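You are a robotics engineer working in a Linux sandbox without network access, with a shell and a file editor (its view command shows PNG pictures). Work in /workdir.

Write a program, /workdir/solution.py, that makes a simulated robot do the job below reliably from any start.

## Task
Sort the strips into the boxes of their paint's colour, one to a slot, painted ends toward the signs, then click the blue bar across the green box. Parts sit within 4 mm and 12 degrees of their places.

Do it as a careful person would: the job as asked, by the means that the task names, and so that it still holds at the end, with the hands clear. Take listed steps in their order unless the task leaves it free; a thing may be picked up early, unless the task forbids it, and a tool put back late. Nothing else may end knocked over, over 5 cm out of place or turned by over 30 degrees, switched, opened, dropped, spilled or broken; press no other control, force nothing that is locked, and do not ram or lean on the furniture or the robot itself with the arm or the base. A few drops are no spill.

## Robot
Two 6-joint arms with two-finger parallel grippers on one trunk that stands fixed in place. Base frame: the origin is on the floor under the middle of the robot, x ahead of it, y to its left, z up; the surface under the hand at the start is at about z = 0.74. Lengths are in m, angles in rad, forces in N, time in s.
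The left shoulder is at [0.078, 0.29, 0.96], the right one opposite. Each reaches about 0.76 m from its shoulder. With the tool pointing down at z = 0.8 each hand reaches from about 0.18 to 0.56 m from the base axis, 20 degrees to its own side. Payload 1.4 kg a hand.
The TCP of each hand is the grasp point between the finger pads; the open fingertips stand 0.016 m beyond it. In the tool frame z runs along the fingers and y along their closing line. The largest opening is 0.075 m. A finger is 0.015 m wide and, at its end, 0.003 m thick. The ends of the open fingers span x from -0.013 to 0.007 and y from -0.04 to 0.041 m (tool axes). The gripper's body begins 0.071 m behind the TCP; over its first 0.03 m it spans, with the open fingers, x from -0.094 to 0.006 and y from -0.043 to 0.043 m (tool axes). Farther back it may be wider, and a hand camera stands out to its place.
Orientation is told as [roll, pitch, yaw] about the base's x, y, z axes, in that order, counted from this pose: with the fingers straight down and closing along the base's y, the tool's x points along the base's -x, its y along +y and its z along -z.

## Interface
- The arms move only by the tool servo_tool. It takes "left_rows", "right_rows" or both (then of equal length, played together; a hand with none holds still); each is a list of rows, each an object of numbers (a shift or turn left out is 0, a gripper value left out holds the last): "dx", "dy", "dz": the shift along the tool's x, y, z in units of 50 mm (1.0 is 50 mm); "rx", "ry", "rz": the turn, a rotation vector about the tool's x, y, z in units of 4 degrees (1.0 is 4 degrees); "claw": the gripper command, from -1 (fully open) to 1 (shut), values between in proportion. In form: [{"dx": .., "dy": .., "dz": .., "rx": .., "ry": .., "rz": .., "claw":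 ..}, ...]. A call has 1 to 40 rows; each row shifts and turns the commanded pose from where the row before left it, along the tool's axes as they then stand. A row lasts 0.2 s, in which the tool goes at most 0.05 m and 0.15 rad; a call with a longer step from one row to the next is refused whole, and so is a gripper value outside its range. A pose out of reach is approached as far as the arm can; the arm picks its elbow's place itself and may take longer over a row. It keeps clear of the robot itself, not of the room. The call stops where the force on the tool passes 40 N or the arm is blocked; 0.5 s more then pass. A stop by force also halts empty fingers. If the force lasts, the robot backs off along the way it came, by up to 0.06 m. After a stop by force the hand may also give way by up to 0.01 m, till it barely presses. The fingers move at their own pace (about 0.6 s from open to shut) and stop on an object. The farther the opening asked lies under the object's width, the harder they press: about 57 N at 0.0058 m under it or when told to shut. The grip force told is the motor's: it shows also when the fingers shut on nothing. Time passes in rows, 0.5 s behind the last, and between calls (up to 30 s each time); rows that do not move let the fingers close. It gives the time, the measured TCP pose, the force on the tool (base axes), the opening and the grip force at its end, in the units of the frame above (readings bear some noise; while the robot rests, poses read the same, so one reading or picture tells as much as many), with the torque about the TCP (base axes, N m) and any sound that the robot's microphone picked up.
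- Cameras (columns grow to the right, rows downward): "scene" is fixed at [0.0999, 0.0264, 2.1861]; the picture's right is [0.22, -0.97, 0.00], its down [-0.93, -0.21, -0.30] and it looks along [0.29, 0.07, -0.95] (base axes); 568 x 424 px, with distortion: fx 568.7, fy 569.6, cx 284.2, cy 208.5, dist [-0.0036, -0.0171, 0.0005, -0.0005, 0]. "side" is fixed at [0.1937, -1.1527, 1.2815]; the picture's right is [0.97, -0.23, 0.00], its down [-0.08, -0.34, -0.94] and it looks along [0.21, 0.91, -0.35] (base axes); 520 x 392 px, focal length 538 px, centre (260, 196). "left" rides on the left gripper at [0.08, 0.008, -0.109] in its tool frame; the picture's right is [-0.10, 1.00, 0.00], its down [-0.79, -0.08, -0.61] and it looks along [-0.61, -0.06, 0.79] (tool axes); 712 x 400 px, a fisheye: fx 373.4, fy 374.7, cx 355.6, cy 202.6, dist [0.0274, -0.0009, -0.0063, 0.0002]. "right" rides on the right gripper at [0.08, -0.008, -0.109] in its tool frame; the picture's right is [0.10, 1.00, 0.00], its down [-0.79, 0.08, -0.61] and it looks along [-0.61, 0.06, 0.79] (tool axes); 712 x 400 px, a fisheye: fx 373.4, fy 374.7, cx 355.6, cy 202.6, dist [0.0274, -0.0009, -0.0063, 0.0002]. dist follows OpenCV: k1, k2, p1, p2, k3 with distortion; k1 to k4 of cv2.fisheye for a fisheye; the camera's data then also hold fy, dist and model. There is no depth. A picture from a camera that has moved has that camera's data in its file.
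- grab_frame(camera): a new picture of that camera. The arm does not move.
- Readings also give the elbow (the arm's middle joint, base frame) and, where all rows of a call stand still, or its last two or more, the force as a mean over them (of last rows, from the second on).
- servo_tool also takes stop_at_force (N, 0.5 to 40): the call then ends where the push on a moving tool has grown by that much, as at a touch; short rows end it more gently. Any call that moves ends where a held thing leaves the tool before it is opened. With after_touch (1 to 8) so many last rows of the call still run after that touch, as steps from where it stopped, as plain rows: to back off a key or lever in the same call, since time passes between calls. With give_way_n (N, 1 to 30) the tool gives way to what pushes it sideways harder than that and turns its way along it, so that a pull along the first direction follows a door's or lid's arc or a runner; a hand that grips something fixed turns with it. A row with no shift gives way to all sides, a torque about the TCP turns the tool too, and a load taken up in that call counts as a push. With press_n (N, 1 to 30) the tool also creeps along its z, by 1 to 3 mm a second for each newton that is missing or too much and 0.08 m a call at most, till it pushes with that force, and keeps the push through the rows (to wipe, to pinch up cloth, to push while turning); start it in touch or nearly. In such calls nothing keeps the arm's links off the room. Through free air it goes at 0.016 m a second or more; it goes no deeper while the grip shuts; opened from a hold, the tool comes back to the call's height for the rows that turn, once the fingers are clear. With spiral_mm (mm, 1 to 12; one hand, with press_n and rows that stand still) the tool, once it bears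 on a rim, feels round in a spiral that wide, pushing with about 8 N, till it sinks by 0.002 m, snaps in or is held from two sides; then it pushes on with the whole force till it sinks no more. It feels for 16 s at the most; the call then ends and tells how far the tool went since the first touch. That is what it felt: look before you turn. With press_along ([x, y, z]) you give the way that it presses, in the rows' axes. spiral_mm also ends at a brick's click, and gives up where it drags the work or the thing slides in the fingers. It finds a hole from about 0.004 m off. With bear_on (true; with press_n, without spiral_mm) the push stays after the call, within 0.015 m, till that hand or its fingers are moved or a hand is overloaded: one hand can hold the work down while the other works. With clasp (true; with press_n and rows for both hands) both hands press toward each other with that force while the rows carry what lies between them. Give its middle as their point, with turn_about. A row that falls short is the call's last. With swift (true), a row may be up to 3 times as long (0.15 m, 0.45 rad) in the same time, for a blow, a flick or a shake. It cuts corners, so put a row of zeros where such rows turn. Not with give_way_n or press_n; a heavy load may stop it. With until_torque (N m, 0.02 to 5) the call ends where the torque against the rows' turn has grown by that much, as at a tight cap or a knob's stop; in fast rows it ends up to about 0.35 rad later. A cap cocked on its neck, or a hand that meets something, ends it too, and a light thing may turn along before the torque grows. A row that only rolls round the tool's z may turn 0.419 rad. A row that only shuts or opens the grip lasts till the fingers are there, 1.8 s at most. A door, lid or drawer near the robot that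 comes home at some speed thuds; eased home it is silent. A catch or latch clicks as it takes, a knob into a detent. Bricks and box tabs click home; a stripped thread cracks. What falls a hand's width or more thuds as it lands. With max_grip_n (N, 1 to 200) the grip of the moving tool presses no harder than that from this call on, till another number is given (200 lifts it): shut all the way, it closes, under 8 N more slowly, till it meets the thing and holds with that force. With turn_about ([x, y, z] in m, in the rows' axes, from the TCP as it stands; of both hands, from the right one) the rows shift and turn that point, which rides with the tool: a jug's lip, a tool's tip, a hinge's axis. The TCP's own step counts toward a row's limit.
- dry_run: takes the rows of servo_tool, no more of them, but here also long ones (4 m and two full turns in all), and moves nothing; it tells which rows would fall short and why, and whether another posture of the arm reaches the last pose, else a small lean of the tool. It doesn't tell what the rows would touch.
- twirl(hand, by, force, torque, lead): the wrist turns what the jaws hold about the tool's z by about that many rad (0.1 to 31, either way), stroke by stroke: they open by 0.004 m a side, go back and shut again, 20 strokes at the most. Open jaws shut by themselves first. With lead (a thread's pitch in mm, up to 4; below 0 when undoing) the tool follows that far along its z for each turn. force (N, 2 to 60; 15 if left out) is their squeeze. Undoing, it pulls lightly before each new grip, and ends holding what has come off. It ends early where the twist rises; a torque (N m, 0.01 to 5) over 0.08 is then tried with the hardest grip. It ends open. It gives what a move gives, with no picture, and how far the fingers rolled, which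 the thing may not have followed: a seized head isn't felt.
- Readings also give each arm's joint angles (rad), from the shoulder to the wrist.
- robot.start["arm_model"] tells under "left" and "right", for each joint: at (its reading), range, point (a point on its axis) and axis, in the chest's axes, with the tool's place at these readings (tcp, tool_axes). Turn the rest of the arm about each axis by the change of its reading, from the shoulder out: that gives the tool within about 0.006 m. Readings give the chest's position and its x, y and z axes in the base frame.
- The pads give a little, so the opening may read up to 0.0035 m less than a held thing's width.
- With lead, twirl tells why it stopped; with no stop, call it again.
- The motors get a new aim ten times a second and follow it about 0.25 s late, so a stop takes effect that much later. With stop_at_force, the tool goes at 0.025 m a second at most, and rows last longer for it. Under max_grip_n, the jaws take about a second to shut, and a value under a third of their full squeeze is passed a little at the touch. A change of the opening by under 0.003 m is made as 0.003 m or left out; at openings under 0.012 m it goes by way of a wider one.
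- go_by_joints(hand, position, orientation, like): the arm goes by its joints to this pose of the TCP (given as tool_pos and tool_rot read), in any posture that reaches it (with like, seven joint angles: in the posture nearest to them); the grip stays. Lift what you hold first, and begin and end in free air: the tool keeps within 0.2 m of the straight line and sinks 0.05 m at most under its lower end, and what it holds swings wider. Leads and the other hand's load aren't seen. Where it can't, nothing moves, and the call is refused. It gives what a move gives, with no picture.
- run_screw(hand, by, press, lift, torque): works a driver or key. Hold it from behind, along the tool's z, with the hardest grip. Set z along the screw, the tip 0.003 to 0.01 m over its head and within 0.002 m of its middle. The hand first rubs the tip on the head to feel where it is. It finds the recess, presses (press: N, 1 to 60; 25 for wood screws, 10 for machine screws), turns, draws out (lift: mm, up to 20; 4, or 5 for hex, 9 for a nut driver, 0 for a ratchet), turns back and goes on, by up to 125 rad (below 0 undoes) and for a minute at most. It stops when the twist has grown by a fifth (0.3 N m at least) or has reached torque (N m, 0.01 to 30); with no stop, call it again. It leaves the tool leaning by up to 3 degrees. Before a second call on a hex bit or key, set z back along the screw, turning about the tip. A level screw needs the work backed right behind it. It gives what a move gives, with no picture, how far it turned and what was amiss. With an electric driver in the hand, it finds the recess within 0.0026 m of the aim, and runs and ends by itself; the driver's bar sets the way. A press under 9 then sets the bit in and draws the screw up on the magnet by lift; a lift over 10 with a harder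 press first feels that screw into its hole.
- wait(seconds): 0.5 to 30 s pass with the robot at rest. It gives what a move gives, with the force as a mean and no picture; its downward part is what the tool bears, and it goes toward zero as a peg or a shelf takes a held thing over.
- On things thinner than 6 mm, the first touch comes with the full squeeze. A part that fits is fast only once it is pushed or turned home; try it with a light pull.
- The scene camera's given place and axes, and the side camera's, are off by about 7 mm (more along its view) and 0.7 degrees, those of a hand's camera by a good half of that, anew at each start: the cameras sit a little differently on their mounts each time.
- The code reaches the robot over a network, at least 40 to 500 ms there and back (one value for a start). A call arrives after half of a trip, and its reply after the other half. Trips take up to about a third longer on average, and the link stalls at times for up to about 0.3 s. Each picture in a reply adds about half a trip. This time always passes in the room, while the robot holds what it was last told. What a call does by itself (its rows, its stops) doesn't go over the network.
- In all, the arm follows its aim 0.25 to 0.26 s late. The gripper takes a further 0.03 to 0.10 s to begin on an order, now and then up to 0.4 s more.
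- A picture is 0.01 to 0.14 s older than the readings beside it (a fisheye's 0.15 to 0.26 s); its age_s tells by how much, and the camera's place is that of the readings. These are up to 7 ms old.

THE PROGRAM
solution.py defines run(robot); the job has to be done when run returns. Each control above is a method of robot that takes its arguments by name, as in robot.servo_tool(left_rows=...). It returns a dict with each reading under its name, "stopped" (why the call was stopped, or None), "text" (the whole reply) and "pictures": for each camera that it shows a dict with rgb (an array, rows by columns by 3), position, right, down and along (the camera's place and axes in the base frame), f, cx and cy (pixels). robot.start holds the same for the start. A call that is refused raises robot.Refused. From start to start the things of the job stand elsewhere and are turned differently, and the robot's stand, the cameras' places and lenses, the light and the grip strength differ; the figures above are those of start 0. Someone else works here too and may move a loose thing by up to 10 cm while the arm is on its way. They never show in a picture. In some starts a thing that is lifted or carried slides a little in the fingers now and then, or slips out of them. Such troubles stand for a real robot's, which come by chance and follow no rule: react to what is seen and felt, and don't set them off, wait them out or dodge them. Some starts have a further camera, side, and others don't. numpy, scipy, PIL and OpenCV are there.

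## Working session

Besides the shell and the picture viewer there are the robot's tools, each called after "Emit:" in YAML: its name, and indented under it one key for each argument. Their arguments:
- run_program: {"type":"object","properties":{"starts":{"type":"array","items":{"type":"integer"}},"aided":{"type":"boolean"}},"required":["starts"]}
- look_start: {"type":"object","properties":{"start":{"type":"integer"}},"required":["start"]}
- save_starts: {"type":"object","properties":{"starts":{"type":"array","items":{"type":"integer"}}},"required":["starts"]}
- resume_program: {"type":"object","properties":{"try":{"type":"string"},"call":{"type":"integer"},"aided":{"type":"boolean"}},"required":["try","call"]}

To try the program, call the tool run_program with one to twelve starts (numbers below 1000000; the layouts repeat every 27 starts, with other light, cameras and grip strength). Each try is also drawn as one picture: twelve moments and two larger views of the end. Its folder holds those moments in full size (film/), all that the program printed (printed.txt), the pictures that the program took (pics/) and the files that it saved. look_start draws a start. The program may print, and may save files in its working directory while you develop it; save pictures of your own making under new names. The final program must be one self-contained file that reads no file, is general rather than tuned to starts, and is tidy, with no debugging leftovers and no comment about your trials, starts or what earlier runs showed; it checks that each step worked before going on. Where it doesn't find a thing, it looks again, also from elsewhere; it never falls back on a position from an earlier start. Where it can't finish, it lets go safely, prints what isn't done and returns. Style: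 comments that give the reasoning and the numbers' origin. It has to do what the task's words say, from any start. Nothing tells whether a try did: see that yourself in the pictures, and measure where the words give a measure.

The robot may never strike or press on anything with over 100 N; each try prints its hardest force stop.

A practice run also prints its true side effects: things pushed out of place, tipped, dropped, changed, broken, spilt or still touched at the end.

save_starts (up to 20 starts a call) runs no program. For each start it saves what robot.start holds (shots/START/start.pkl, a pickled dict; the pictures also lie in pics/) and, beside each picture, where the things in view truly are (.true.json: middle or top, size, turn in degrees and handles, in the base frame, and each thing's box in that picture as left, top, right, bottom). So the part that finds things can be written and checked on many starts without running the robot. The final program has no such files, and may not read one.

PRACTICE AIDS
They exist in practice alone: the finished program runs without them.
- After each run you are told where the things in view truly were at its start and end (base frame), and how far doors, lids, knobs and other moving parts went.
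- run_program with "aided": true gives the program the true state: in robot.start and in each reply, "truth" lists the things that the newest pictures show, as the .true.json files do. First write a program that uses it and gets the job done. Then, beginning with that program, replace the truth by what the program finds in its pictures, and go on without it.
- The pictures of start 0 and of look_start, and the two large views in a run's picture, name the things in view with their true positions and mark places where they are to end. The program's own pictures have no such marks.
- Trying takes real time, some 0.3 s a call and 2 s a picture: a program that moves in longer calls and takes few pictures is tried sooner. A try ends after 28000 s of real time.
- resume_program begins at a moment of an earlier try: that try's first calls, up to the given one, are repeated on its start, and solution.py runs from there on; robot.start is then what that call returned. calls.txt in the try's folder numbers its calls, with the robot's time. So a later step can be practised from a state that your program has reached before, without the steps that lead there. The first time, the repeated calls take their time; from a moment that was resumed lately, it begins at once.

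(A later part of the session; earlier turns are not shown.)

```bash
cd /workdir && cat src/a_geo.py src/d_arm.py
```

```text
"""Sort the strips into the boxes of their colour, then click the blue bar across the green box.

1. Find the boxes and both racks, and read each strip's colour and which way it faces.
2. Move the strips one by one.  One that faces the wrong way, or whose slot the other arm reaches
   better, is stood on the table and taken anew.
3. Bring the bar within reach, lay it into the green box's notches and press it until it snaps.

The arms' readings are off by millimetres and degrees, and a slot leaves 2 mm of play.  So every
fine move is steered by the hand's own camera: the edges of a known shape (fingers, rack, boxes,
strip, bar) are fitted to the picture, which gives that thing's pose relative to the fingers.  The
share of its edges that are found there tells whether the fit is right.

Poses are 4 x 4 matrices in metres.  Shapes are given in millimetres, as measured in hand-camera
pictures.  In a thing's frame z is up, and x runs along the bar or the strips (toward the signs).
"""
from contextlib import suppress
from copy import copy
from itertools import product

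import cv2
import numpy as np
from scipy.ndimage import gaussian_filter1d
from scipy.optimize import least_squares
from scipy.spatial.transform import Rotation

MM = 0.001
DEG = np.pi / 180
TABLE = 0.74  # from the robot's description


class Trouble(Exception):
    """A step did not work out."""


# ---------------------------------------------------------------------------------- geometry

def pose(rotation=np.eye(3), position=(0, 0, 0)):
    result = np.eye(4)
    result[:3, :3], result[:3, 3] = rotation, position
    return result


def shift(x=0.0, y=0.0, z=0.0):
    return pose(position=(x, y, z))


def turn(roll=0.0, pitch=0.0, yaw=0.0):
    return pose(Rotation.from_euler("xyz", [roll, pitch, yaw]).as_matrix())


NO_TURN, HALF_TURN = turn(), turn(yaw=np.pi)
BASE = pose()


def raised(frame, height):
    return shift(z=height) @ frame


def inverse(frame):
    return pose(frame[:3, :3].T, -frame[:3, :3].T @ frame[:3, 3])


def carry(frame, points):
    """Points given in a frame, told in the frame that it is given in."""
    return np.asarray(points) @ frame[:3, :3].T + frame[:3, 3]


def from_step(step):
    """A pose from six numbers: a shift and a rotation vector."""
    return pose(Rotation.from_rotvec(step[3:]).as_matrix(), step[:3])


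def to_step(frame):
    return np.r_[frame[:3, 3], Rotation.from_matrix(frame[:3, :3]).as_rotvec()]


def levelled(frame, height):
    """A level pose at this height, with the frame's place and heading on the floor plan."""
    return shift(*frame[:2, 3], height) @ turn(yaw=np.arctan2(frame[1, 0], frame[0, 0]))


def between(start, end, length, angle):
    """Poses on the straight way from start (left out) to end, in steps of at most this size."""
    step = to_step(inverse(start) @ end)
    count = int(max(np.linalg.norm(step[:3]) / length, np.linalg.norm(step[3:]) / angle)) + 1
    return [start @ from_step(step * (i + 1) / count) for i in range(count)]


# ---------------------------------------------------------------------------------- kinematics

DOWN = pose(np.diag([-1.0, 1.0, -1.0]))  # the tool with its fingers straight down
# Link lengths and joint ranges are those of robot.start["arm_model"].  The joints are counted here
# as: swing, shoulder, elbow (0 is straight), wrist pitch, wrist side and wrist roll.
SHOULDER = np.array([0.06, 0.30, 0.96])  # on the left arm's upright axis
SHOULDER_OUT, UPPER_ARM, FOREARM, WRIST = 0.020, 0.264, 0.2523, 0.0737
WRIST_TO_TCP = np.array([0.0434, 0.0, 0.1665])
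# The ranges are cut by 0.04 rad, and the elbow stays bent by 0.2 rad, which costs 3 mm of reach.
LOWEST = np.array([-2.5, -1.49, 0.20, -1.25, -1.49, -2.02])
HIGHEST = np.array([2.5, 2.02, 2.77, 1.73, 1.49, 2.02])


def joints_for(tool, side, least_bend=0.0):
    """The joint angles for a tool pose, or a stack of poses, and the reach to spare.

    side is 1 for the left arm and -1 for the right one.
    """
    rows = np.moveaxis(tool[..., :3, :], -2, 0)
    wrist = [row @ [*-WRIST_TO_TCP, 1] - at for row, at in zip(rows, SHOULDER * [1, side, 1])]
    swing = np.arctan2(wrist[1], wrist[0])
    # The parts of the tool's three axes that point outward, across and up.
    x, y, upward = (np.moveaxis(row, -1, 0) for row in rows)
    outward, across = x * np.cos(swing) + y * np.sin(swing), y * np.cos(swing) - x * np.sin(swing)
    pitch = np.arctan2(-outward[2], -upward[2])
    # Upper arm and forearm make a triangle in the upright plane.
    out = np.hypot(wrist[0], wrist[1]) + WRIST * np.sin(pitch) - SHOULDER_OUT
    up = wrist[2] + WRIST * np.cos(pitch)
    span = np.hypot(out, up)
    elbow = np.arccos(np.clip((span ** 2 - UPPER_ARM ** 2 - FOREARM ** 2)
                              / (2 * UPPER_ARM * FOREARM), -1, np.cos(least_bend)))
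    shoulder = np.arctan2(out, up) - np.arctan2(FOREARM * np.sin(elbow),
                                                UPPER_ARM + FOREARM * np.cos(elbow))
    behind = upward[2] * outward - outward[2] * upward
    angles = [swing, shoulder, elbow, np.pi + pitch - shoulder - elbow,
              np.arcsin(np.clip(across[2], -1, 1)), np.arctan2(behind[1], behind[0])]
    return np.stack(angles, -1), UPPER_ARM + FOREARM - span


def tool_for(angles, side):
    """The tool's pose at these joint angles."""
    swing, shoulder, elbow, wrist, lean, roll = angles
    pitch = shoulder + elbow + wrist - np.pi
    links = np.array([UPPER_ARM, FOREARM, -WRIST])
    slopes = [shoulder, shoulder + elbow, pitch]
    return (shift(*SHOULDER * [1, side, 1]) @ turn(yaw=swing)
            @ shift(SHOULDER_OUT + links @ np.sin(slopes), 0, links @ np.cos(slopes))
            @ turn(lean, pitch) @ turn(yaw=roll) @ DOWN @ shift(*WRIST_TO_TCP))


def tilted(tilt):
    """The tool with its fingers leaning ahead by this angle."""
    return turn(pitch=-tilt) @ DOWN


# ---------------------------------------------------------------------------------- the arms

# In rad, to either side: how far a link trails its motor's reading (the gears' play), and how far
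# the aim has to lead before the link follows (that play and the friction's dead band).  Measured
# by moving each joint to and fro, and comparing aim, reading and the hand camera's picture.
PLAY = np.array([2.4, 1.4, 0.9, 1.1, 1.3, 0.7]) / 1000
LEAD = PLAY + np.array([1.2, 4.5, 4.0, 8.0, 8.5, 8.5]) / 1000
STIFFNESS = np.array([400, 400, 280, 14, 14, 14])  # N m per rad, from readings under load
ROW_UNITS = np.repeat([0.05, 4 * DEG], 3)  # of servo_tool, which takes 40 rows of 0.2 s at most
STRETCHED = 0.75  # the elbow's bend 35 mm short of full stretch
WIDE_OPEN = 75 * MM
CLEAR = TABLE + 78 * MM  # 12 mm above the signs
ELBOW_ROOM = 110 * MM  # the camera meets the upper arm at 75 mm from the shoulder's upright axis


class Arm:
    """One arm and its camera.  Poses given to it and by it are true ones, not readings."""

    def __init__(self, robot, name):
        self.robot, self.name = robot, name
        self.side = 1 if name == "left" else -1
        self.offsets = np.zeros(6)  # true joint angles less the read ones
        self.droop = np.zeros(6)  # how far the joints rest short of their aim, friction apart
        self.lead = np.zeros(6)  # how far the aim now leads for the friction's sake
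        self.angles = np.zeros(6)  # the read ones, with the play taken out
        self.snaps = 0  # how many it has heard
        self.read(robot.start)
        self.aim = self.reading
        self.mount = inverse(self.reading) @ View(robot.start["pictures"][name]).camera
        self.held = None  # the pose of what it holds, in the tool's frame
        self.farthest = np.inf  # the x beyond which that might meet the instruction board

    def listen(self, reply):
        self.snaps += "snap" in str(reply.get("heard"))
        return reply

    def read(self, reply):
        self.reading = (shift(*reply[self.name + "_tool_pos"])
                        @ turn(*reply[self.name + "_tool_rot"]) @ DOWN)
        motors = joints_for(self.reading, self.side)[0]
        self.angles = np.clip(self.angles, motors - PLAY, motors + PLAY)
        self.opening = reply[self.name + "_opening"]
        self.force = np.array(reply[self.name + "_force"])

    @property
    def tool(self):
        return tool_for(self.angles + self.offsets, self.side)

    def angles_for(self, tool):
        """The readings that give this pose.  One out of reach gets the arm at full stretch."""
        return joints_for(tool, self.side, LOWEST[2] + self.offsets[2] + 0.01)[0] - self.offsets

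    def from_shoulder(self, frame):
        """The place of a pose, or a stack of them, on the floor plan, counted from the shoulder."""
        return frame[..., :2, 3] - SHOULDER[:2] * [1, self.side]

    def facing(self, frame):
        """A level pose at this one's place, with its x pointing away from the shoulder."""
        x, y = self.from_shoulder(frame)
        return shift(*frame[:3, 3]) @ turn(yaw=np.arctan2(y, x))

    def ease(self, tool):
        """How far the pose lies within the joints' ranges, in rad.

        1 mm counts as 0.01 rad: of reach beyond a reserve of 8 mm, or of the camera's room.
        """
        angles, spare = joints_for(tool, self.side)
        angles = angles - self.offsets
        camera_out = np.linalg.norm(self.from_shoulder(tool @ self.mount), axis=-1)
        spare = np.minimum(spare - 8 * MM, camera_out - ELBOW_ROOM + 20 * MM)
        return np.minimum(10 * spare, np.minimum(angles - LOWEST, HIGHEST - angles).min(-1))

    def lowest(self, tool):
        """The height of the lowest point of the hand and of what it holds.  The bar's bulk stands
        for a strip's as well."""
        centres, radii = hand_balls(tool)
        low = (centres[:, 2] - radii).min()
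        if self.held is None:
            return low
        return min(low, carry(tool @ self.held, BAR_ENDS)[:, 2].min() - BAR_MIDDLE * MM)

    def miss(self, goal, points, frame=BASE):
        """How far points of the tool lie from where they would at goal, along the frame's axes."""
        return (carry(self.tool, points) - carry(goal, points)) @ frame[:3, :3]

    # ------------------------------------------------------------------------------ seeing

    def look(self):
        picture = self.listen(self.robot.grab_frame(camera=self.name))["pictures"][self.name]
        view = View(picture, self.tool @ self.mount)
        view.blind = finger_shadow(view, self.tool, self.opening)
        return view

    def find_mount(self, view):
        """The camera sits 4 mm and 0.4 degrees askew on the hand: the open fingers in its picture
        tell how.  Mends the view too, and says whether they were found."""
        view.blind[:] = False
        fingers, share = fit(view, finger_shape(self.opening), self.tool, spread(4, 0.4))
        if share < 0.7:
            return False
        self.mount = inverse(fingers) @ view.camera
        view.camera = self.tool @ self.mount
        view.blind = finger_shadow(view, self.tool, self.opening)
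        return True

    # ------------------------------------------------------------------------------ moving

    def play(self, aims, opening=None):
        """Send a run of joint aims, and check that the robot went through with them."""
        rows = []
        for angles in aims:
            # Kept within the ranges, so that the robot's aim stays the one reckoned here.
            aim = tool_for(np.clip(angles, LOWEST, HIGHEST), self.side)
            for goal in between(self.aim, aim, 0.048, 0.14):  # just under a row's limits
                step = to_step(inverse(self.aim) @ goal) / ROW_UNITS
                rows.append(dict(zip(("dx", "dy", "dz", "rx", "ry", "rz"), step.tolist())))
                self.aim = goal
        if opening is not None:
            rows[0]["claw"] = float(1 - 2 * opening / WIDE_OPEN)
        for first in range(0, len(rows), 40):
            reply = self.robot.servo_tool(**{self.name + "_rows": rows[first:first + 40]})
            self.read(self.listen(reply))
            stopped = reply["stopped"] or "out of reach" in reply["text"]
            if stopped:
                self.aim, self.lead, self.droop = self.reading, np.zeros(6), np.zeros(6)
            # Shut on a strip the fingers read 1 mm, on nothing 0.
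            if self.held is not None and self.opening < 0.5 * MM:
                self.held = None
                raise Trouble(f"the {self.name} hand has lost what it held")
            if stopped:
                raise Trouble(f"the {self.name} arm was stopped")

    def follow(self, path, opening=None, rest=2, free=True, bearing=0):
        """Go through these poses, one a row, and rest for so many rows.

        The aim leads by the friction.  What a hand in free air still lacks then is droop; a third
        of it is learnt each time, since stick and slip blur any single reading.
        """
        aims, angles = [], self.angles
        for tool in path:
            wanted = np.clip(self.angles_for(tool), LOWEST, HIGHEST)
            self.lead = np.clip(self.lead + 4 * (wanted - angles), -LEAD, LEAD)
            angles = wanted
            aims.append(angles + self.lead + self.droop + bearing)
        self.play(aims + aims[-1:] * rest, opening)
        if free and rest:
            self.droop = np.clip(self.droop + 0.35 * (angles - self.angles), -0.03, 0.03)

    def move(self, *tools, speed=0.2, before=(), **options):
        """Go through the poses before, then straight to each tool pose at this speed in m/s."""
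        path = [self.tool, *before]
        for goal in tools:
            # The arm follows 0.25 s late: a row's pause lets it reach each corner.
            path += between(path[-1], goal, speed / 5, min(0.12, 0.8 * speed)) + [goal]
        self.follow(path[1:-1], **options)

    def cleared(self, tool):
        """The pose moved clear of the upper arm, the instruction board and the signs."""
        out = self.from_shoulder(tool @ self.mount)
        out *= max(0, ELBOW_ROOM / np.linalg.norm(out) - 1)
        if self.held is not None:
            out[0] -= max(0, carry(tool @ self.held, BAR_ENDS)[:, 0].max() - self.farthest)
        return shift(*out, max(0, CLEAR - self.lowest(tool))) @ tool

    def travel(self, goal, **options):
        """A long way.  It is made joint by joint, so that the wrist turns the way round that its
        range allows.  That tilts and swings the hand, so each pose on the way is cleared."""
        start, end = self.cleared(self.tool), self.cleared(goal)
        first, last = self.angles_for(start), self.angles_for(end)
        count = int(max(*abs(last - first) / 0.1, np.linalg.norm((end - start)[:3, 3]) / 0.035)) + 1
        way = [self.cleared(tool_for(angles + self.offsets, self.side))
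               for angles in np.linspace(first, last, count + 1)]
        self.move(goal, before=between(self.tool, start, 0.03, 0.1) + way + way[-1:], **options)

    def approach(self, goal):
        """A short, straight way.  Near full stretch the joints turn far for it, and one move would
        end 8 mm aside; in steps of 4 mm the droop is learnt before the end."""
        if self.angles_for(goal)[2] < STRETCHED:
            for tool in between(self.tool, goal, 4 * MM, 0.1)[:-1]:
                self.move(tool, rest=1)
        self.move(goal, speed=0.05)

    def settle(self, goal, points, within, frame=BASE, tries=6):
        """Move until the points are this near their goals.  Stick and slip take a few tries."""
        for _ in range(tries):
            if (abs(self.miss(goal, points, frame)) <= within).all():
                break
            self.move(goal, speed=0.04, rest=1)

    def lift(self):
        """Draw what it holds gently out of its seat."""
        self.move(raised(self.tool, 15 * MM), speed=0.05, rest=0)

    def rise(self, speed=0.2):
        """Go straight up, clear of the signs."""
        if self.lowest(self.tool) < CLEAR - 5 * MM:
            self.move(raised(self.tool, CLEAR - self.lowest(self.tool)), speed=speed, rest=0)

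    def press(self, force, depth=14 * MM, way=(0, 0, -1), step=1.5 * MM):
        """Push the aim on until the hand is borne with this force, or a snap sounds.  Says whether
        one of them came.  The arm yields 1 mm to about 3 N, so a step adds only a few newtons."""
        start, snaps = self.tool, self.snaps
        for gone in np.arange(step, depth, step):
            self.follow([shift(*np.multiply(way, gone)) @ start], rest=1, free=False)
            if self.force[2] > force or self.snaps > snaps:
                return True
        return False

    def bearing(self, force):
        """How far the joints' aims must lead for the fingertip to bear down with this force.
        Aiming lower instead would bend the soft wrist, and tilt the hand."""
        heights = [carry(tool_for(self.angles + change, self.side), TIP)[2]
                   for change in np.r_[np.zeros((1, 6)), 1e-4 * np.eye(6)]]
        return force * (heights[0] - np.array(heights[1:])) / 1e-4 / STIFFNESS

    def relax(self):
        """Stop pushing: aim at where the arm is."""
        self.lead = np.zeros(6)
        self.play([self.angles + self.droop] * 2)

    def grip(self, opening, rest=2):
        """Hold still while the fingers move, which takes 0.6 s for their whole way."""
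        rows = 4 if abs(opening - self.opening) > 20 * MM else rest
        self.play([joints_for(self.aim, self.side)[0]] * rows, opening)
```

```bash
cd /workdir && cat src/e_job.py src/f_strips.py
```

```text
# ---------------------------------------------------------------------------------- the table

RACK_SEEN = 0.88  # a fit that is one slot off finds up to 0.85 of a rack's edges


class Table:
    """What stands where, and the moves that strips and bar have in common."""

    def __init__(self, robot):
        self.robot = robot
        self.arms = [Arm(robot, "left"), Arm(robot, "right")]
        self.working = None
        self.sightings = []  # (arm, joint angles, pose seen from the tool, whether of the boxes)
        self.boxes = {}  # the boxes' pose as each arm last saw it
        self.rack = {}  # the pose of each arm's rack
        self.fixtures = [(BASE, BODY_BULK)]  # poses and blocks of other things in the way
        self.waiting = {}  # for each arm: y of a rack slot -> (colour, painted end points ahead)
        self.placed = []  # y of the box slots that are filled

    @property
    def holder(self):
        return next((arm for arm in self.arms if arm.held is not None), None)

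    def park(self, arm):
        """High at its own side: out of the other arm's way and of the scene camera's."""
        arm.rise()
        arm.travel(shift(0.25, 0.46 * arm.side, 0.98) @ DOWN, opening=WIDE_OPEN, rest=1)

    def use(self, arm):
        """One arm works at a time (or none), the other is parked."""
        if self.working not in (None, arm):
            self.park(self.working)
        self.working = arm

    def back_off(self):
        """After a step that went wrong: straight up, slowly."""
        if self.working is not None:
            with suppress(Trouble):
                self.working.rise(speed=0.06)

    # ------------------------------------------------------------------------------ finding

    def survey(self):
        for arm in self.arms:
            self.park(arm)
        for arm in self.arms[::-1]:
            self.find_boxes(arm)
            self.find_rack(arm)
        colours = [colour for rack in self.waiting.values() for colour, _ in rack.values()]
        if any(colours.count(colour) > count for colour, (_, count) in BOXES.items()):
            raise Trouble("there are more strips of one colour than slots")

    def overviews(self, arm):
        """Pictures of the table, as many as are asked for: from the scene camera, then from the
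        hand held high and turned to either side, ahead and toward the robot."""
        self.use(None)
        view = View(self.robot.grab_frame(camera="scene")["pictures"]["scene"])
        if self.sightings:
            # Its given pose is off by 20 mm on the table; the known boxes mend that to 4 mm.
            boxes = self.boxes[self.sightings[-1][0]]
            seen, share = fit(view, boxes_shape(), boxes, spread([20, 20, 12], [FIXED, FIXED, 0.7]))
            if share > 0.6:
                view.camera = boxes @ inverse(seen) @ view.camera
        yield view
        self.use(arm)
        for x, y, z, yaw, tilt in ((0.38, 0.25, 1.02, 0.2, 0.45), (0.38, 0.15, 1.02, -0.4, 0.45),
                                   (0.46, 0.3, 1.02, 0, 0.45), (0.3, 0.12, 0.9, -0.5, -0.2)):
            arm.travel(shift(x, y * arm.side, z) @ turn(yaw=yaw * arm.side) @ tilted(tilt))
            yield arm.look()

    def look_from(self, arm, frame, back, aside, height, yaw=0.0):
        """Look at a thing from this place in its frame, or the nearest one in easy reach."""
        self.use(arm)
        for nearer, tilt in product(np.arange(0, 0.4, 0.01), (20, 25, 30, 35)):
            tool = (frame @ shift(0, aside, height) @ turn(yaw=yaw) @ shift(-back - nearer)
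                    @ tilted(tilt * DEG))
            if arm.ease(tool) > 0.12:
                arm.rise()
                arm.travel(tool, opening=WIDE_OPEN)
                return arm.look()
        raise Trouble("a thing lies out of sight")

    def find_boxes(self, arm):
        """Spot the boxes, which are screwed down facing the robot, and measure them from two
        places.  A right fit finds 0.8 of their edges or more, a wrong one under 0.45."""
        yaws, area = np.arange(-12, 13, 3) * DEG, (0.2, 0.9, -0.5, 0.5)
        for overview in self.overviews(arm):
            boxes, score = spot(overview, BOX_PATCHES, 25, yaws, area)
            boxes = self.boxes[arm] = raised(boxes, BOX_FOOT * MM)
            if score < 0.15:
                continue
            # The dark fingers show best against the boxes.
            view = self.look_from(arm, boxes, 0.07, 0.02 * arm.side, 0.11, -0.5 * arm.side)
            if not arm.find_mount(view):
                continue
            first, first_share = search(view, boxes_shape(), boxes, 0.8)
            sighting = (arm, arm.angles, inverse(arm.tool) @ first, True)
            view = self.look_from(arm, boxes, 0.06, 0.15 * arm.side, 0.09)
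            second, share = search(view, boxes_shape(), first, 0.8)
            if min(first_share, share) > 0.7:
                self.sightings += [sighting, (arm, arm.angles, inverse(arm.tool) @ second, True)]
                return self.calibrate()
        raise Trouble("the boxes are not found")

    def find_rack(self, arm):
        """Find the rack on the arm's side of the boxes and, the first time, read its paint."""
        shape = rack_shape(self.waiting.get(arm, RACK_SLOTS))
        area = (0.2, 0.8, *sorted([self.boxes[arm][1, 3] + 0.1 * arm.side, 0.8 * arm.side]))
        for overview in self.overviews(arm):
            rack, score = spot(overview, RACK_PATCHES, 15, np.arange(-45, 45, 3) * DEG, area)
            rack = rack @ shift(15 * MM)  # the brown base reaches farther back than ahead
            if score < 0.1:
                continue
            sightings, paint = [], 0
            # From several places, since a finger hides some strips in each picture.
            for aside, height in ((0, 0.14), (-0.022, 0.10), (0.022, 0.10), (0, 0.10)):
                view = self.look_from(arm, rack, 0.05, aside, height)
                rack, share = search(view, shape, rack, 0.92)
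                if share > RACK_SEEN:
                    sightings.append((arm, arm.angles, inverse(arm.tool) @ rack, False))
                    paint = paint + paint_seen(view, rack)
            if len(sightings) < 2:
                continue
            if arm not in self.waiting:
                # In every slot one colour and end has to win by far.
                second, first = np.sort(paint.reshape(len(RACK_SLOTS), -1))[:, -2:].T
                if (first < 3 * second + 4).any():
                    continue
                self.waiting[arm] = dict(zip(RACK_SLOTS, map(paint_named, paint)))
            self.sightings += sightings
            return self.calibrate()
        raise Trouble(f"the {arm.name} rack is not found")

    def find_board(self):
        """The instruction board stands somewhere behind the boxes, and is only to be avoided.  A
        right fit finds 0.8 of its edges or more."""
        arm, doubt = self.arms[0], spread([20, 20, 4], [FIXED, FIXED, 3])
        places = [levelled(self.boxes[arm], TABLE) @ shift(x, y) @ turn(yaw=yaw) for x, y, yaw
                  in product((0.13, 0.18, 0.23), np.arange(-0.2, 0.21, 0.04), (-0.15, 0, 0.15))]
        for view in self.overviews(arm):
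            board, share = best_of(fit(view, board_shape(), place, doubt) for place in places)
            if share > 0.75:
                self.fixtures.append((board, BOARD_BULK))
                for arm in self.arms:  # at the height of travel its face lies 45 mm farther
                    arm.farthest = carry(board, BOARD_BULK[0] * [0, 1, 0])[:, 0].min()
                return

    def calibrate(self):
        """Find the joint offsets with which the boxes keep one place and all things lie level.

        Each miss counts by what is to be expected: 0.04 rad for an offset, 20 mm for the boxes'
        first place, 1 to 1.5 mm and 0.25 degrees for a sighting.
        """
        boxes = levelled(next(iter(self.boxes.values())), TABLE + BOX_FOOT * MM)

        def misses(values):
            fixed = boxes @ shift(*values[12:14]) @ turn(yaw=values[14])
            parts = [values[:12] / 0.04, values[12:] / 0.02]
            for arm, angles, relative, is_boxes in self.sightings:
                offsets = values[:12].reshape(2, 6)[self.arms.index(arm)]
                seen = tool_for(angles + offsets, arm.side) @ relative
                if is_boxes:
                    parts.append(to_step(inverse(fixed) @ seen) / spread(1.5, 0.25))
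                else:
                    parts.append([(seen[2, 3] - TABLE) / MM, *seen[:2, 2] / (0.25 * DEG)])
            return np.concatenate(parts)

        result = least_squares(misses, np.zeros(15), loss="soft_l1")
        for arm, offsets in zip(self.arms, result.x[:12].reshape(2, 6)):
            arm.offsets = offsets
        for arm, angles, relative, is_boxes in self.sightings:
            seen = tool_for(angles + arm.offsets, arm.side) @ relative
            (self.boxes if is_boxes else self.rack)[arm] = seen

    def see_boxes(self, arm, view):
        """Measure the boxes anew: the arm's error changes by millimetres with its posture."""
        for doubt in (spread(4, 0.8), spread(8, 1.5)):
            boxes, share = fit(view, boxes_shape(self.placed), self.boxes[arm], doubt)
            if share > 0.6:
                self.boxes[arm] = boxes
                return boxes
        raise Trouble("the boxes are not seen")

    def see_rack(self, arm, view):
        """As see_boxes.  A rack may have been moved, so a jump needs a surer fit."""
        shape, last = rack_shape(self.waiting[arm]), self.rack[arm]
        rack, share = best_in_row(view, shape, fit(view, shape, last, spread(4, 0.8)))
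        if share < (RACK_SEEN if np.linalg.norm((rack - last)[:3, 3]) > 8 * MM else 0.6):
            raise Trouble("a rack is not where it was")
        self.rack[arm] = rack
        return rack

    # ------------------------------------------------------------------------------ handling

    def obstacles(self, arm, margin=0.0):
        """The poses and blocks of all that is in the way."""
        things = [(self.boxes[arm], BOX_BULK), *self.fixtures,
                  *((rack, RACK_BULK) for rack in self.rack.values())]
        return [(frame, bulk + [[-margin], [margin]]) for frame, bulk in things]

    def room(self, arm, points):
        """How far each point lies from the nearest obstacle."""
        return np.min([clearance(frame, bulk, points) for frame, bulk in self.obstacles(arm)], 0)

    def hand_room(self, arm, tool, opening=35 * MM):
        """The hand's clearance; only the fingers may come near the table."""
        centres, radii = hand_balls(tool, opening)
        over_table = (centres[..., 2] - radii - TABLE)[..., -len(PALM_BALLS):]
        return np.minimum((self.room(arm, centres) - radii).min(-1), over_table.min(-1))

    def reach_for(self, arm, thing, grip, see, opening, hover):
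        """Bring the open fingers round a thing, after lining them up just above it.

        see(view, guess) finds the thing's pose.  Returns that pose and the last view.
        """
        self.use(arm)
        arm.rise()
        arm.travel(raised(withdrawn(thing, grip, hover), 20 * MM), opening=opening, rest=0)
        points, along = [TIP, TIP - [0.04, 0, 0]], thing @ turn(roll=np.arcsin(grip[2, 1]))
        # The slack is along the thing, across it and in depth.  Across, the fingers have 4 mm.
        for height, slack in ((hover, np.array([8, 2.5, 8]) * MM), (0, np.array([3, 1.3, 2]) * MM)):
            for _ in range(4):
                goal = withdrawn(thing, grip, height)
                if arm.ease(goal) < -0.045:  # the reserve of reach is used up
                    raise Trouble("a thing lies out of reach")
                arm.approach(goal)
                arm.settle(goal, points, slack, along, tries=3)
                view = arm.look()
                thing = see(view, thing)
                miss = abs(arm.miss(withdrawn(thing, grip, height), points, along))
                if (miss < slack).all():
                    break
            if miss[:, 1].max() > 4 * MM:
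                raise Trouble("the fingers do not line up")
        return thing, view

    def free_place(self, grips, height):
        """The best pose for a thing on the bare table before the boxes, where each of these arms
        can have its grip on it.

        The least of its margins counts: the arms' ease, the thing's room beyond 25 mm and the
        hands' room beyond 8 mm.  1 mm of room is worth 0.012 and 0.02 rad.
        """
        line = np.linspace(*BAR_ENDS, 9)
        boxes, best = self.boxes[self.holder], (None, 0)
        edge = boxes[0, 3] - 0.34  # the table's near edge, as the scene camera shows it
        for x, y, yaw in product(np.arange(-0.26, -0.13, 0.02), np.arange(-0.3, 0.31, 0.03),
                                 np.arange(0, 360, 15) * DEG):
            place = shift(boxes[0, 3] + x, boxes[1, 3] + y, TABLE + height) @ turn(yaw=yaw)
            points = carry(place, line)
            merit = 12 * (min(*self.room(self.holder, points), *points[:, 0] - edge) - 25 * MM)
            for arm, grip in grips:
                if merit > best[1]:
                    tool = place @ grip
                    merit = min(merit, arm.ease(tool), arm.ease(raised(tool, 80 * MM)),
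                                20 * (self.hand_room(arm, tool) - 8 * MM))
            if merit > best[1]:
                best = (place, merit)
        if best[0] is None:
            raise Trouble("there is no free place on the table")
        return best[0]

    def put_down(self, taker, grip):
        """Set what is held on the table for taker and its grip, and say where it stands."""
        arm = self.holder
        height = BAR_MIDDLE if arm.opening > BAR_SIDE * MM else STRIP_MIDDLE
        holding, width = inverse(arm.held), arm.opening
        place = self.free_place([(arm, holding), (taker, grip)], height * MM)
        tool = place @ holding
        arm.lift()
        arm.travel(raised(tool, 25 * MM), rest=0)
        arm.move(raised(tool, 4 * MM), speed=0.05, rest=1)
        if not arm.press(10, 24 * MM):  # so firm that a slanting thing swings flat
            raise Trouble("the table is not felt")
        arm.relax()
        stands, arm.held = arm.tool @ arm.held, None
        # Fingers that are 2 mm away on each side keep a wobbling strip from tipping over.
        arm.grip(width + 5 * MM)
        arm.grip(max(24 * MM, width + 10 * MM))
        arm.move(withdrawn(stands, holding, 25 * MM), speed=0.05, rest=0)
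        return levelled(stands, place[2, 3])


# ---------------------------------------------------------------------------------- the strips

LEAST_TILT = 20 * DEG  # from here on the camera sees both combs
MOST_TILT = 39 * DEG  # the camera then hangs 20 mm above the fingertips
STRIP_OPENING = 14 * MM  # in a comb the neighbours stand 21 mm away, and a finger is 7 mm thick


def strip_grip(tilt):
    """The fingertips reach to 1 mm above the strip's lower edge, between its middle and the near
    comb: from there the camera has the near end in view."""
    return hold(32 * MM, 5 * MM, tilt)


def least_tilt(arm, strip):
    """Leaning the fingers ahead lengthens the arm's reach."""
    for tilt in np.arange(LEAST_TILT, MOST_TILT, 2 * DEG):
        if arm.ease(strip @ strip_grip(tilt)) > 0:
            return tilt
    return np.inf


class Strips:
    def __init__(self, table):
        self.table = table

    def sort(self):
        """In the order of the instruction board.  Strips that face the wrong way come last in each
        rack: they get the inner slots, where the other arm may be the better one."""
        waiting = self.table.waiting
        for colour, arm, ahead in product(BOXES, self.table.arms, (True, False)):
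            for slot in [y for y, paint in waiting[arm].items() if paint == (colour, ahead)]:
                self.sort_one(arm, slot)

    def sort_one(self, arm, rack_slot):
        table = self.table
        colour, ahead = table.waiting[arm][rack_slot]
        slot = max((y for y in BOX_SLOTS[colour] if y not in table.placed),
                   key=lambda y: y * arm.side)
        above = shift(0, slot * MM, (RIM + 12) * MM)
        tilts = {other: least_tilt(other, table.boxes[other] @ above) for other in table.arms}
        # Passing a strip over is worth 14 degrees of tilt, unless it has to be put down anyway.
        passing = (14 if ahead else 1) * DEG
        placer = min(tilts, key=lambda other: tilts[other] + passing * (other is not arm))
        if tilts[placer] > MOST_TILT:
            raise Trouble(f"a {colour} slot is out of reach")
        grip, ready = strip_grip(tilts[placer]), ahead and placer is arm
        self.pick(arm, rack_slot, tilts[placer] if ready else LEAST_TILT)
        reason = "it cannot be gripped as its slot demands"
        for _ in range(8):
            try:
                if not ready:
                    # Standing the strip on the table and taking it anew turns it round, passes it
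                    # to the other arm, or mends a grip that has slid.
                    standing = table.put_down(placer, grip) if table.holder else self.find(placer)
                    ready = self.take_up(standing, placer, grip)
                if ready:
                    self.place(placer, slot)
                    table.placed.append(slot)
                    return
            except Trouble as trouble:
                reason, ready = str(trouble), False
                table.back_off()
        raise Trouble(f"a {colour} strip does not get into its slot ({reason})")

    def pick(self, arm, slot, tilt):
        """Take a strip out of the arm's rack."""
        table = self.table
        colour, ahead = table.waiting[arm][slot]
        in_rack = shift(0, slot * MM, RACK_SEAT * MM)

        def see(view, _):
            return table.see_rack(arm, view) @ in_rack

        for _ in range(4):
            strip = table.rack[arm] @ in_rack
            grip = strip_grip(min(max(tilt, least_tilt(arm, strip)), MOST_TILT))
            try:
                strip, view = table.reach_for(arm, strip, grip, see, STRIP_OPENING, 20 * MM)
                self.take(arm, view, strip, NO_TURN if ahead else HALF_TURN)
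                del table.waiting[arm][slot]
                return
            except Trouble:
                arm.held = None
                arm.grip(STRIP_OPENING)
                table.find_rack(arm)
        raise Trouble(f"a {colour} strip cannot be taken from its rack")

    def take(self, arm, view, strip, facing):
        """Shut the fingers on the strip that this view shows between them.  facing turns the
        pose's x, which points away from the hand, toward the paint."""
        if facing is NO_TURN:  # a strip has a few millimetres of play in its rack
            strip = strip @ shift(near_end(view, strip))
        arm.held = inverse(arm.tool) @ strip @ facing
        arm.grip(0)

    def find(self, arm):
        """Look for a strip that stands on the bare table.  It scores 0.4, clutter under 0.2."""
        table = self.table
        area = (0.15, table.boxes[arm][0, 3] + 0.12, -0.6, 0.7)
        for view in table.overviews(arm):
            view.screens = table.obstacles(arm, 8 * MM)
            strip, score = spot(view, STRIP_PATCHES, 2 * STRIP_MIDDLE, ANY_YAW, area)
            if score > 0.28:
                return raised(strip, STRIP_MIDDLE * MM)
        raise Trouble("it is not found")

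    def take_up(self, standing, placer, wanted):
        """Take a strip from the table: with the grip that is wanted, or else in any way, so that
        it can be put in a better place.  Says whether it is held as wanted."""
        table, shape = self.table, strip_shape(ends=True)
        ways = [(placer, standing, wanted)] + [
            (arm, standing @ facing, strip_grip(tilt * DEG))
            for tilt, arm, facing in product((20, 30, 38, 10, 0), table.arms, (NO_TURN, HALF_TURN))]
        for arm, strip, grip in ways:
            if arm.ease(strip @ grip) > 0 and table.hand_room(arm, strip @ grip) > 5 * MM:
                break
        else:
            raise Trouble("it lies out of reach")

        def see(view, guess):
            """First its line, then its place on that line, then both.  An error in height shifts
            it lengthwise by two or three times as much, hence the several beginnings."""
            line, _ = fit(view, strip_shape(), levelled(guess, standing[2, 3]),
                          spread([FIXED, 7, FIXED], [FIXED, FIXED, 2]))
            rough, facing = lengthwise(view, line)
            return best_of(fit(view, shape, rough @ shift(along * MM) @ facing,
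                               spread([4, 1, 1.5], [0.1, 1, 0.5]))
                           for along in (0, -6, 6, -12))[0] @ facing

        strip, _ = table.reach_for(arm, strip, raised(grip, 4 * MM), see, 30 * MM, 18 * MM)
        # Seen from above, a lone strip's height is uncertain.  Fingertips on the table settle it,
        # and its near end then tells where it stands lengthwise.
        if not arm.press(4):
            raise Trouble("the table is not felt")
        view, tip = arm.look(), carry(arm.tool, TIP)
        strip, facing = lengthwise(view, levelled(strip, tip[2] + STRIP_MIDDLE * MM))
        for _ in range(3):
            strip = strip @ shift(z=carry(inverse(strip), tip)[2] + STRIP_MIDDLE * MM)
            if facing is NO_TURN:
                strip = strip @ shift(near_end(view, strip, 12))
            strip, share = refine(view, shape, strip @ facing, strip @ facing,
                                  spread([1, 2, 0.05], [0.1, 1, 1]))
            strip = strip @ facing
        if share < 0.7:
            raise Trouble("it is not between the fingers")
        self.take(arm, view, strip, facing)
        return grip is wanted and facing is NO_TURN

    def see_held(self, arm, view):
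        """Correct the held strip's pose: it twists a little as the pads take it.

        The camera looks along the strip, so it can't tell a slide from a swing between the pads.
        Both move the near end in the picture, though, and 1.3 mm is all that the box forgives.
        """
        strip, share = fit(view, strip_shape(), arm.tool @ arm.held,
                           spread([FIXED, 1, FIXED], [FIXED, FIXED, 0.8]))
        if share < 0.4 or abs(near_end(view, strip)) > 1.3 * MM:
            raise Trouble("it has moved in the fingers")
        arm.held = inverse(arm.tool) @ strip

    def place(self, arm, slot):
        """Put the held strip into a slot.

        The box is only 4 mm longer than the strip.  So the near end, which the camera sees, dips
        in first, well clear of its wall; then the strip draws back to that wall, which leaves the
        same room for the far end.  Sloping by 3.5 degrees, that end stays 10 mm higher till then.
        """
        table = self.table

        def at(x, height, slope=3.5 * DEG):
            """The tool with the strip x mm ahead, and its near lower corner at this height."""
            corner = shift(-HALF_STRIP * MM, 0, -STRIP_MIDDLE * MM)
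            return (table.boxes[arm] @ shift((x - HALF_STRIP) * MM, slot * MM, height * MM)
                    @ turn(pitch=-slope) @ inverse(corner) @ inverse(arm.held))

        def look():
            view = arm.look()
            table.see_boxes(arm, view)
            self.see_held(arm, view)

        def miss(*where):
            """The strip's misses at the near and the far comb."""
            return arm.miss(at(*where), carry(arm.held, COMBS), table.boxes[arm])

        down = BOX_SEAT - STRIP_MIDDLE
        arm.lift()
        arm.travel(at(-25, SIGN + 12), rest=0)
        arm.move(at(-4, RIM + 10), speed=0.07)
        for _ in range(3):
            look()
            arm.move(at(2.3, RIM + 4), speed=0.04)
            arm.settle(at(2.3, RIM + 4), carry(arm.held, COMBS), np.array([1.2, 2, 2]) * MM)
            arm.move(at(2.3, RIM - 4), at(-1.5, RIM - 6), speed=0.025, free=False)
            for _ in range(6):  # just above the combs, whose mouths catch 2 mm to either side
                look()
                off = miss(-1.5, RIM - 6)
                if (abs(off[:, 1]) < 1 * MM).all() and off[0, 0] < 1.2 * MM:
                    break
                arm.move(at(-1.5, RIM - 6), speed=0.03, free=arm.force[2] < 3)
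            arm.move(at(-1.5, down + 6), at(-1, down - 0.5, 0), speed=0.02, free=False)
            table.see_boxes(arm, arm.look())
            if miss(-1, down, 0)[0, 2] < 4.5 * MM:  # in a slot's mouth it would hang 5 to 9 mm high
                return self.release(arm, slot)
            arm.move(raised(arm.tool, 10 * MM), at(0, RIM + 8), speed=0.04)
        raise Trouble("it does not go in")

    def release(self, arm, slot):
        """Let go and check from aside, where a strip that is not down in both combs shows off its
        line.  Such a strip is taken again."""
        arm.relax()
        tool, held, arm.held = arm.tool, arm.held, None
        arm.grip(STRIP_OPENING - 2 * MM)
        arm.move(raised(tool, 25 * MM), speed=0.05, rest=0)
        for aside in (40, -40):
            arm.move(shift(0, aside * arm.side * MM, 50 * MM) @ tool, speed=0.1)
            view = arm.look()
            with suppress(Trouble):
                seat = self.table.see_boxes(arm, view) @ shift(0, slot * MM, BOX_SEAT * MM)
                if Crossings(view, strip_shape(), seat, 3).share(1.5) > 0.75:
                    return
        arm.move(raised(tool, 30 * MM), tool, speed=0.04, free=False)
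        arm.held = held
        arm.grip(0)
        raise Trouble("it is not seated")
```

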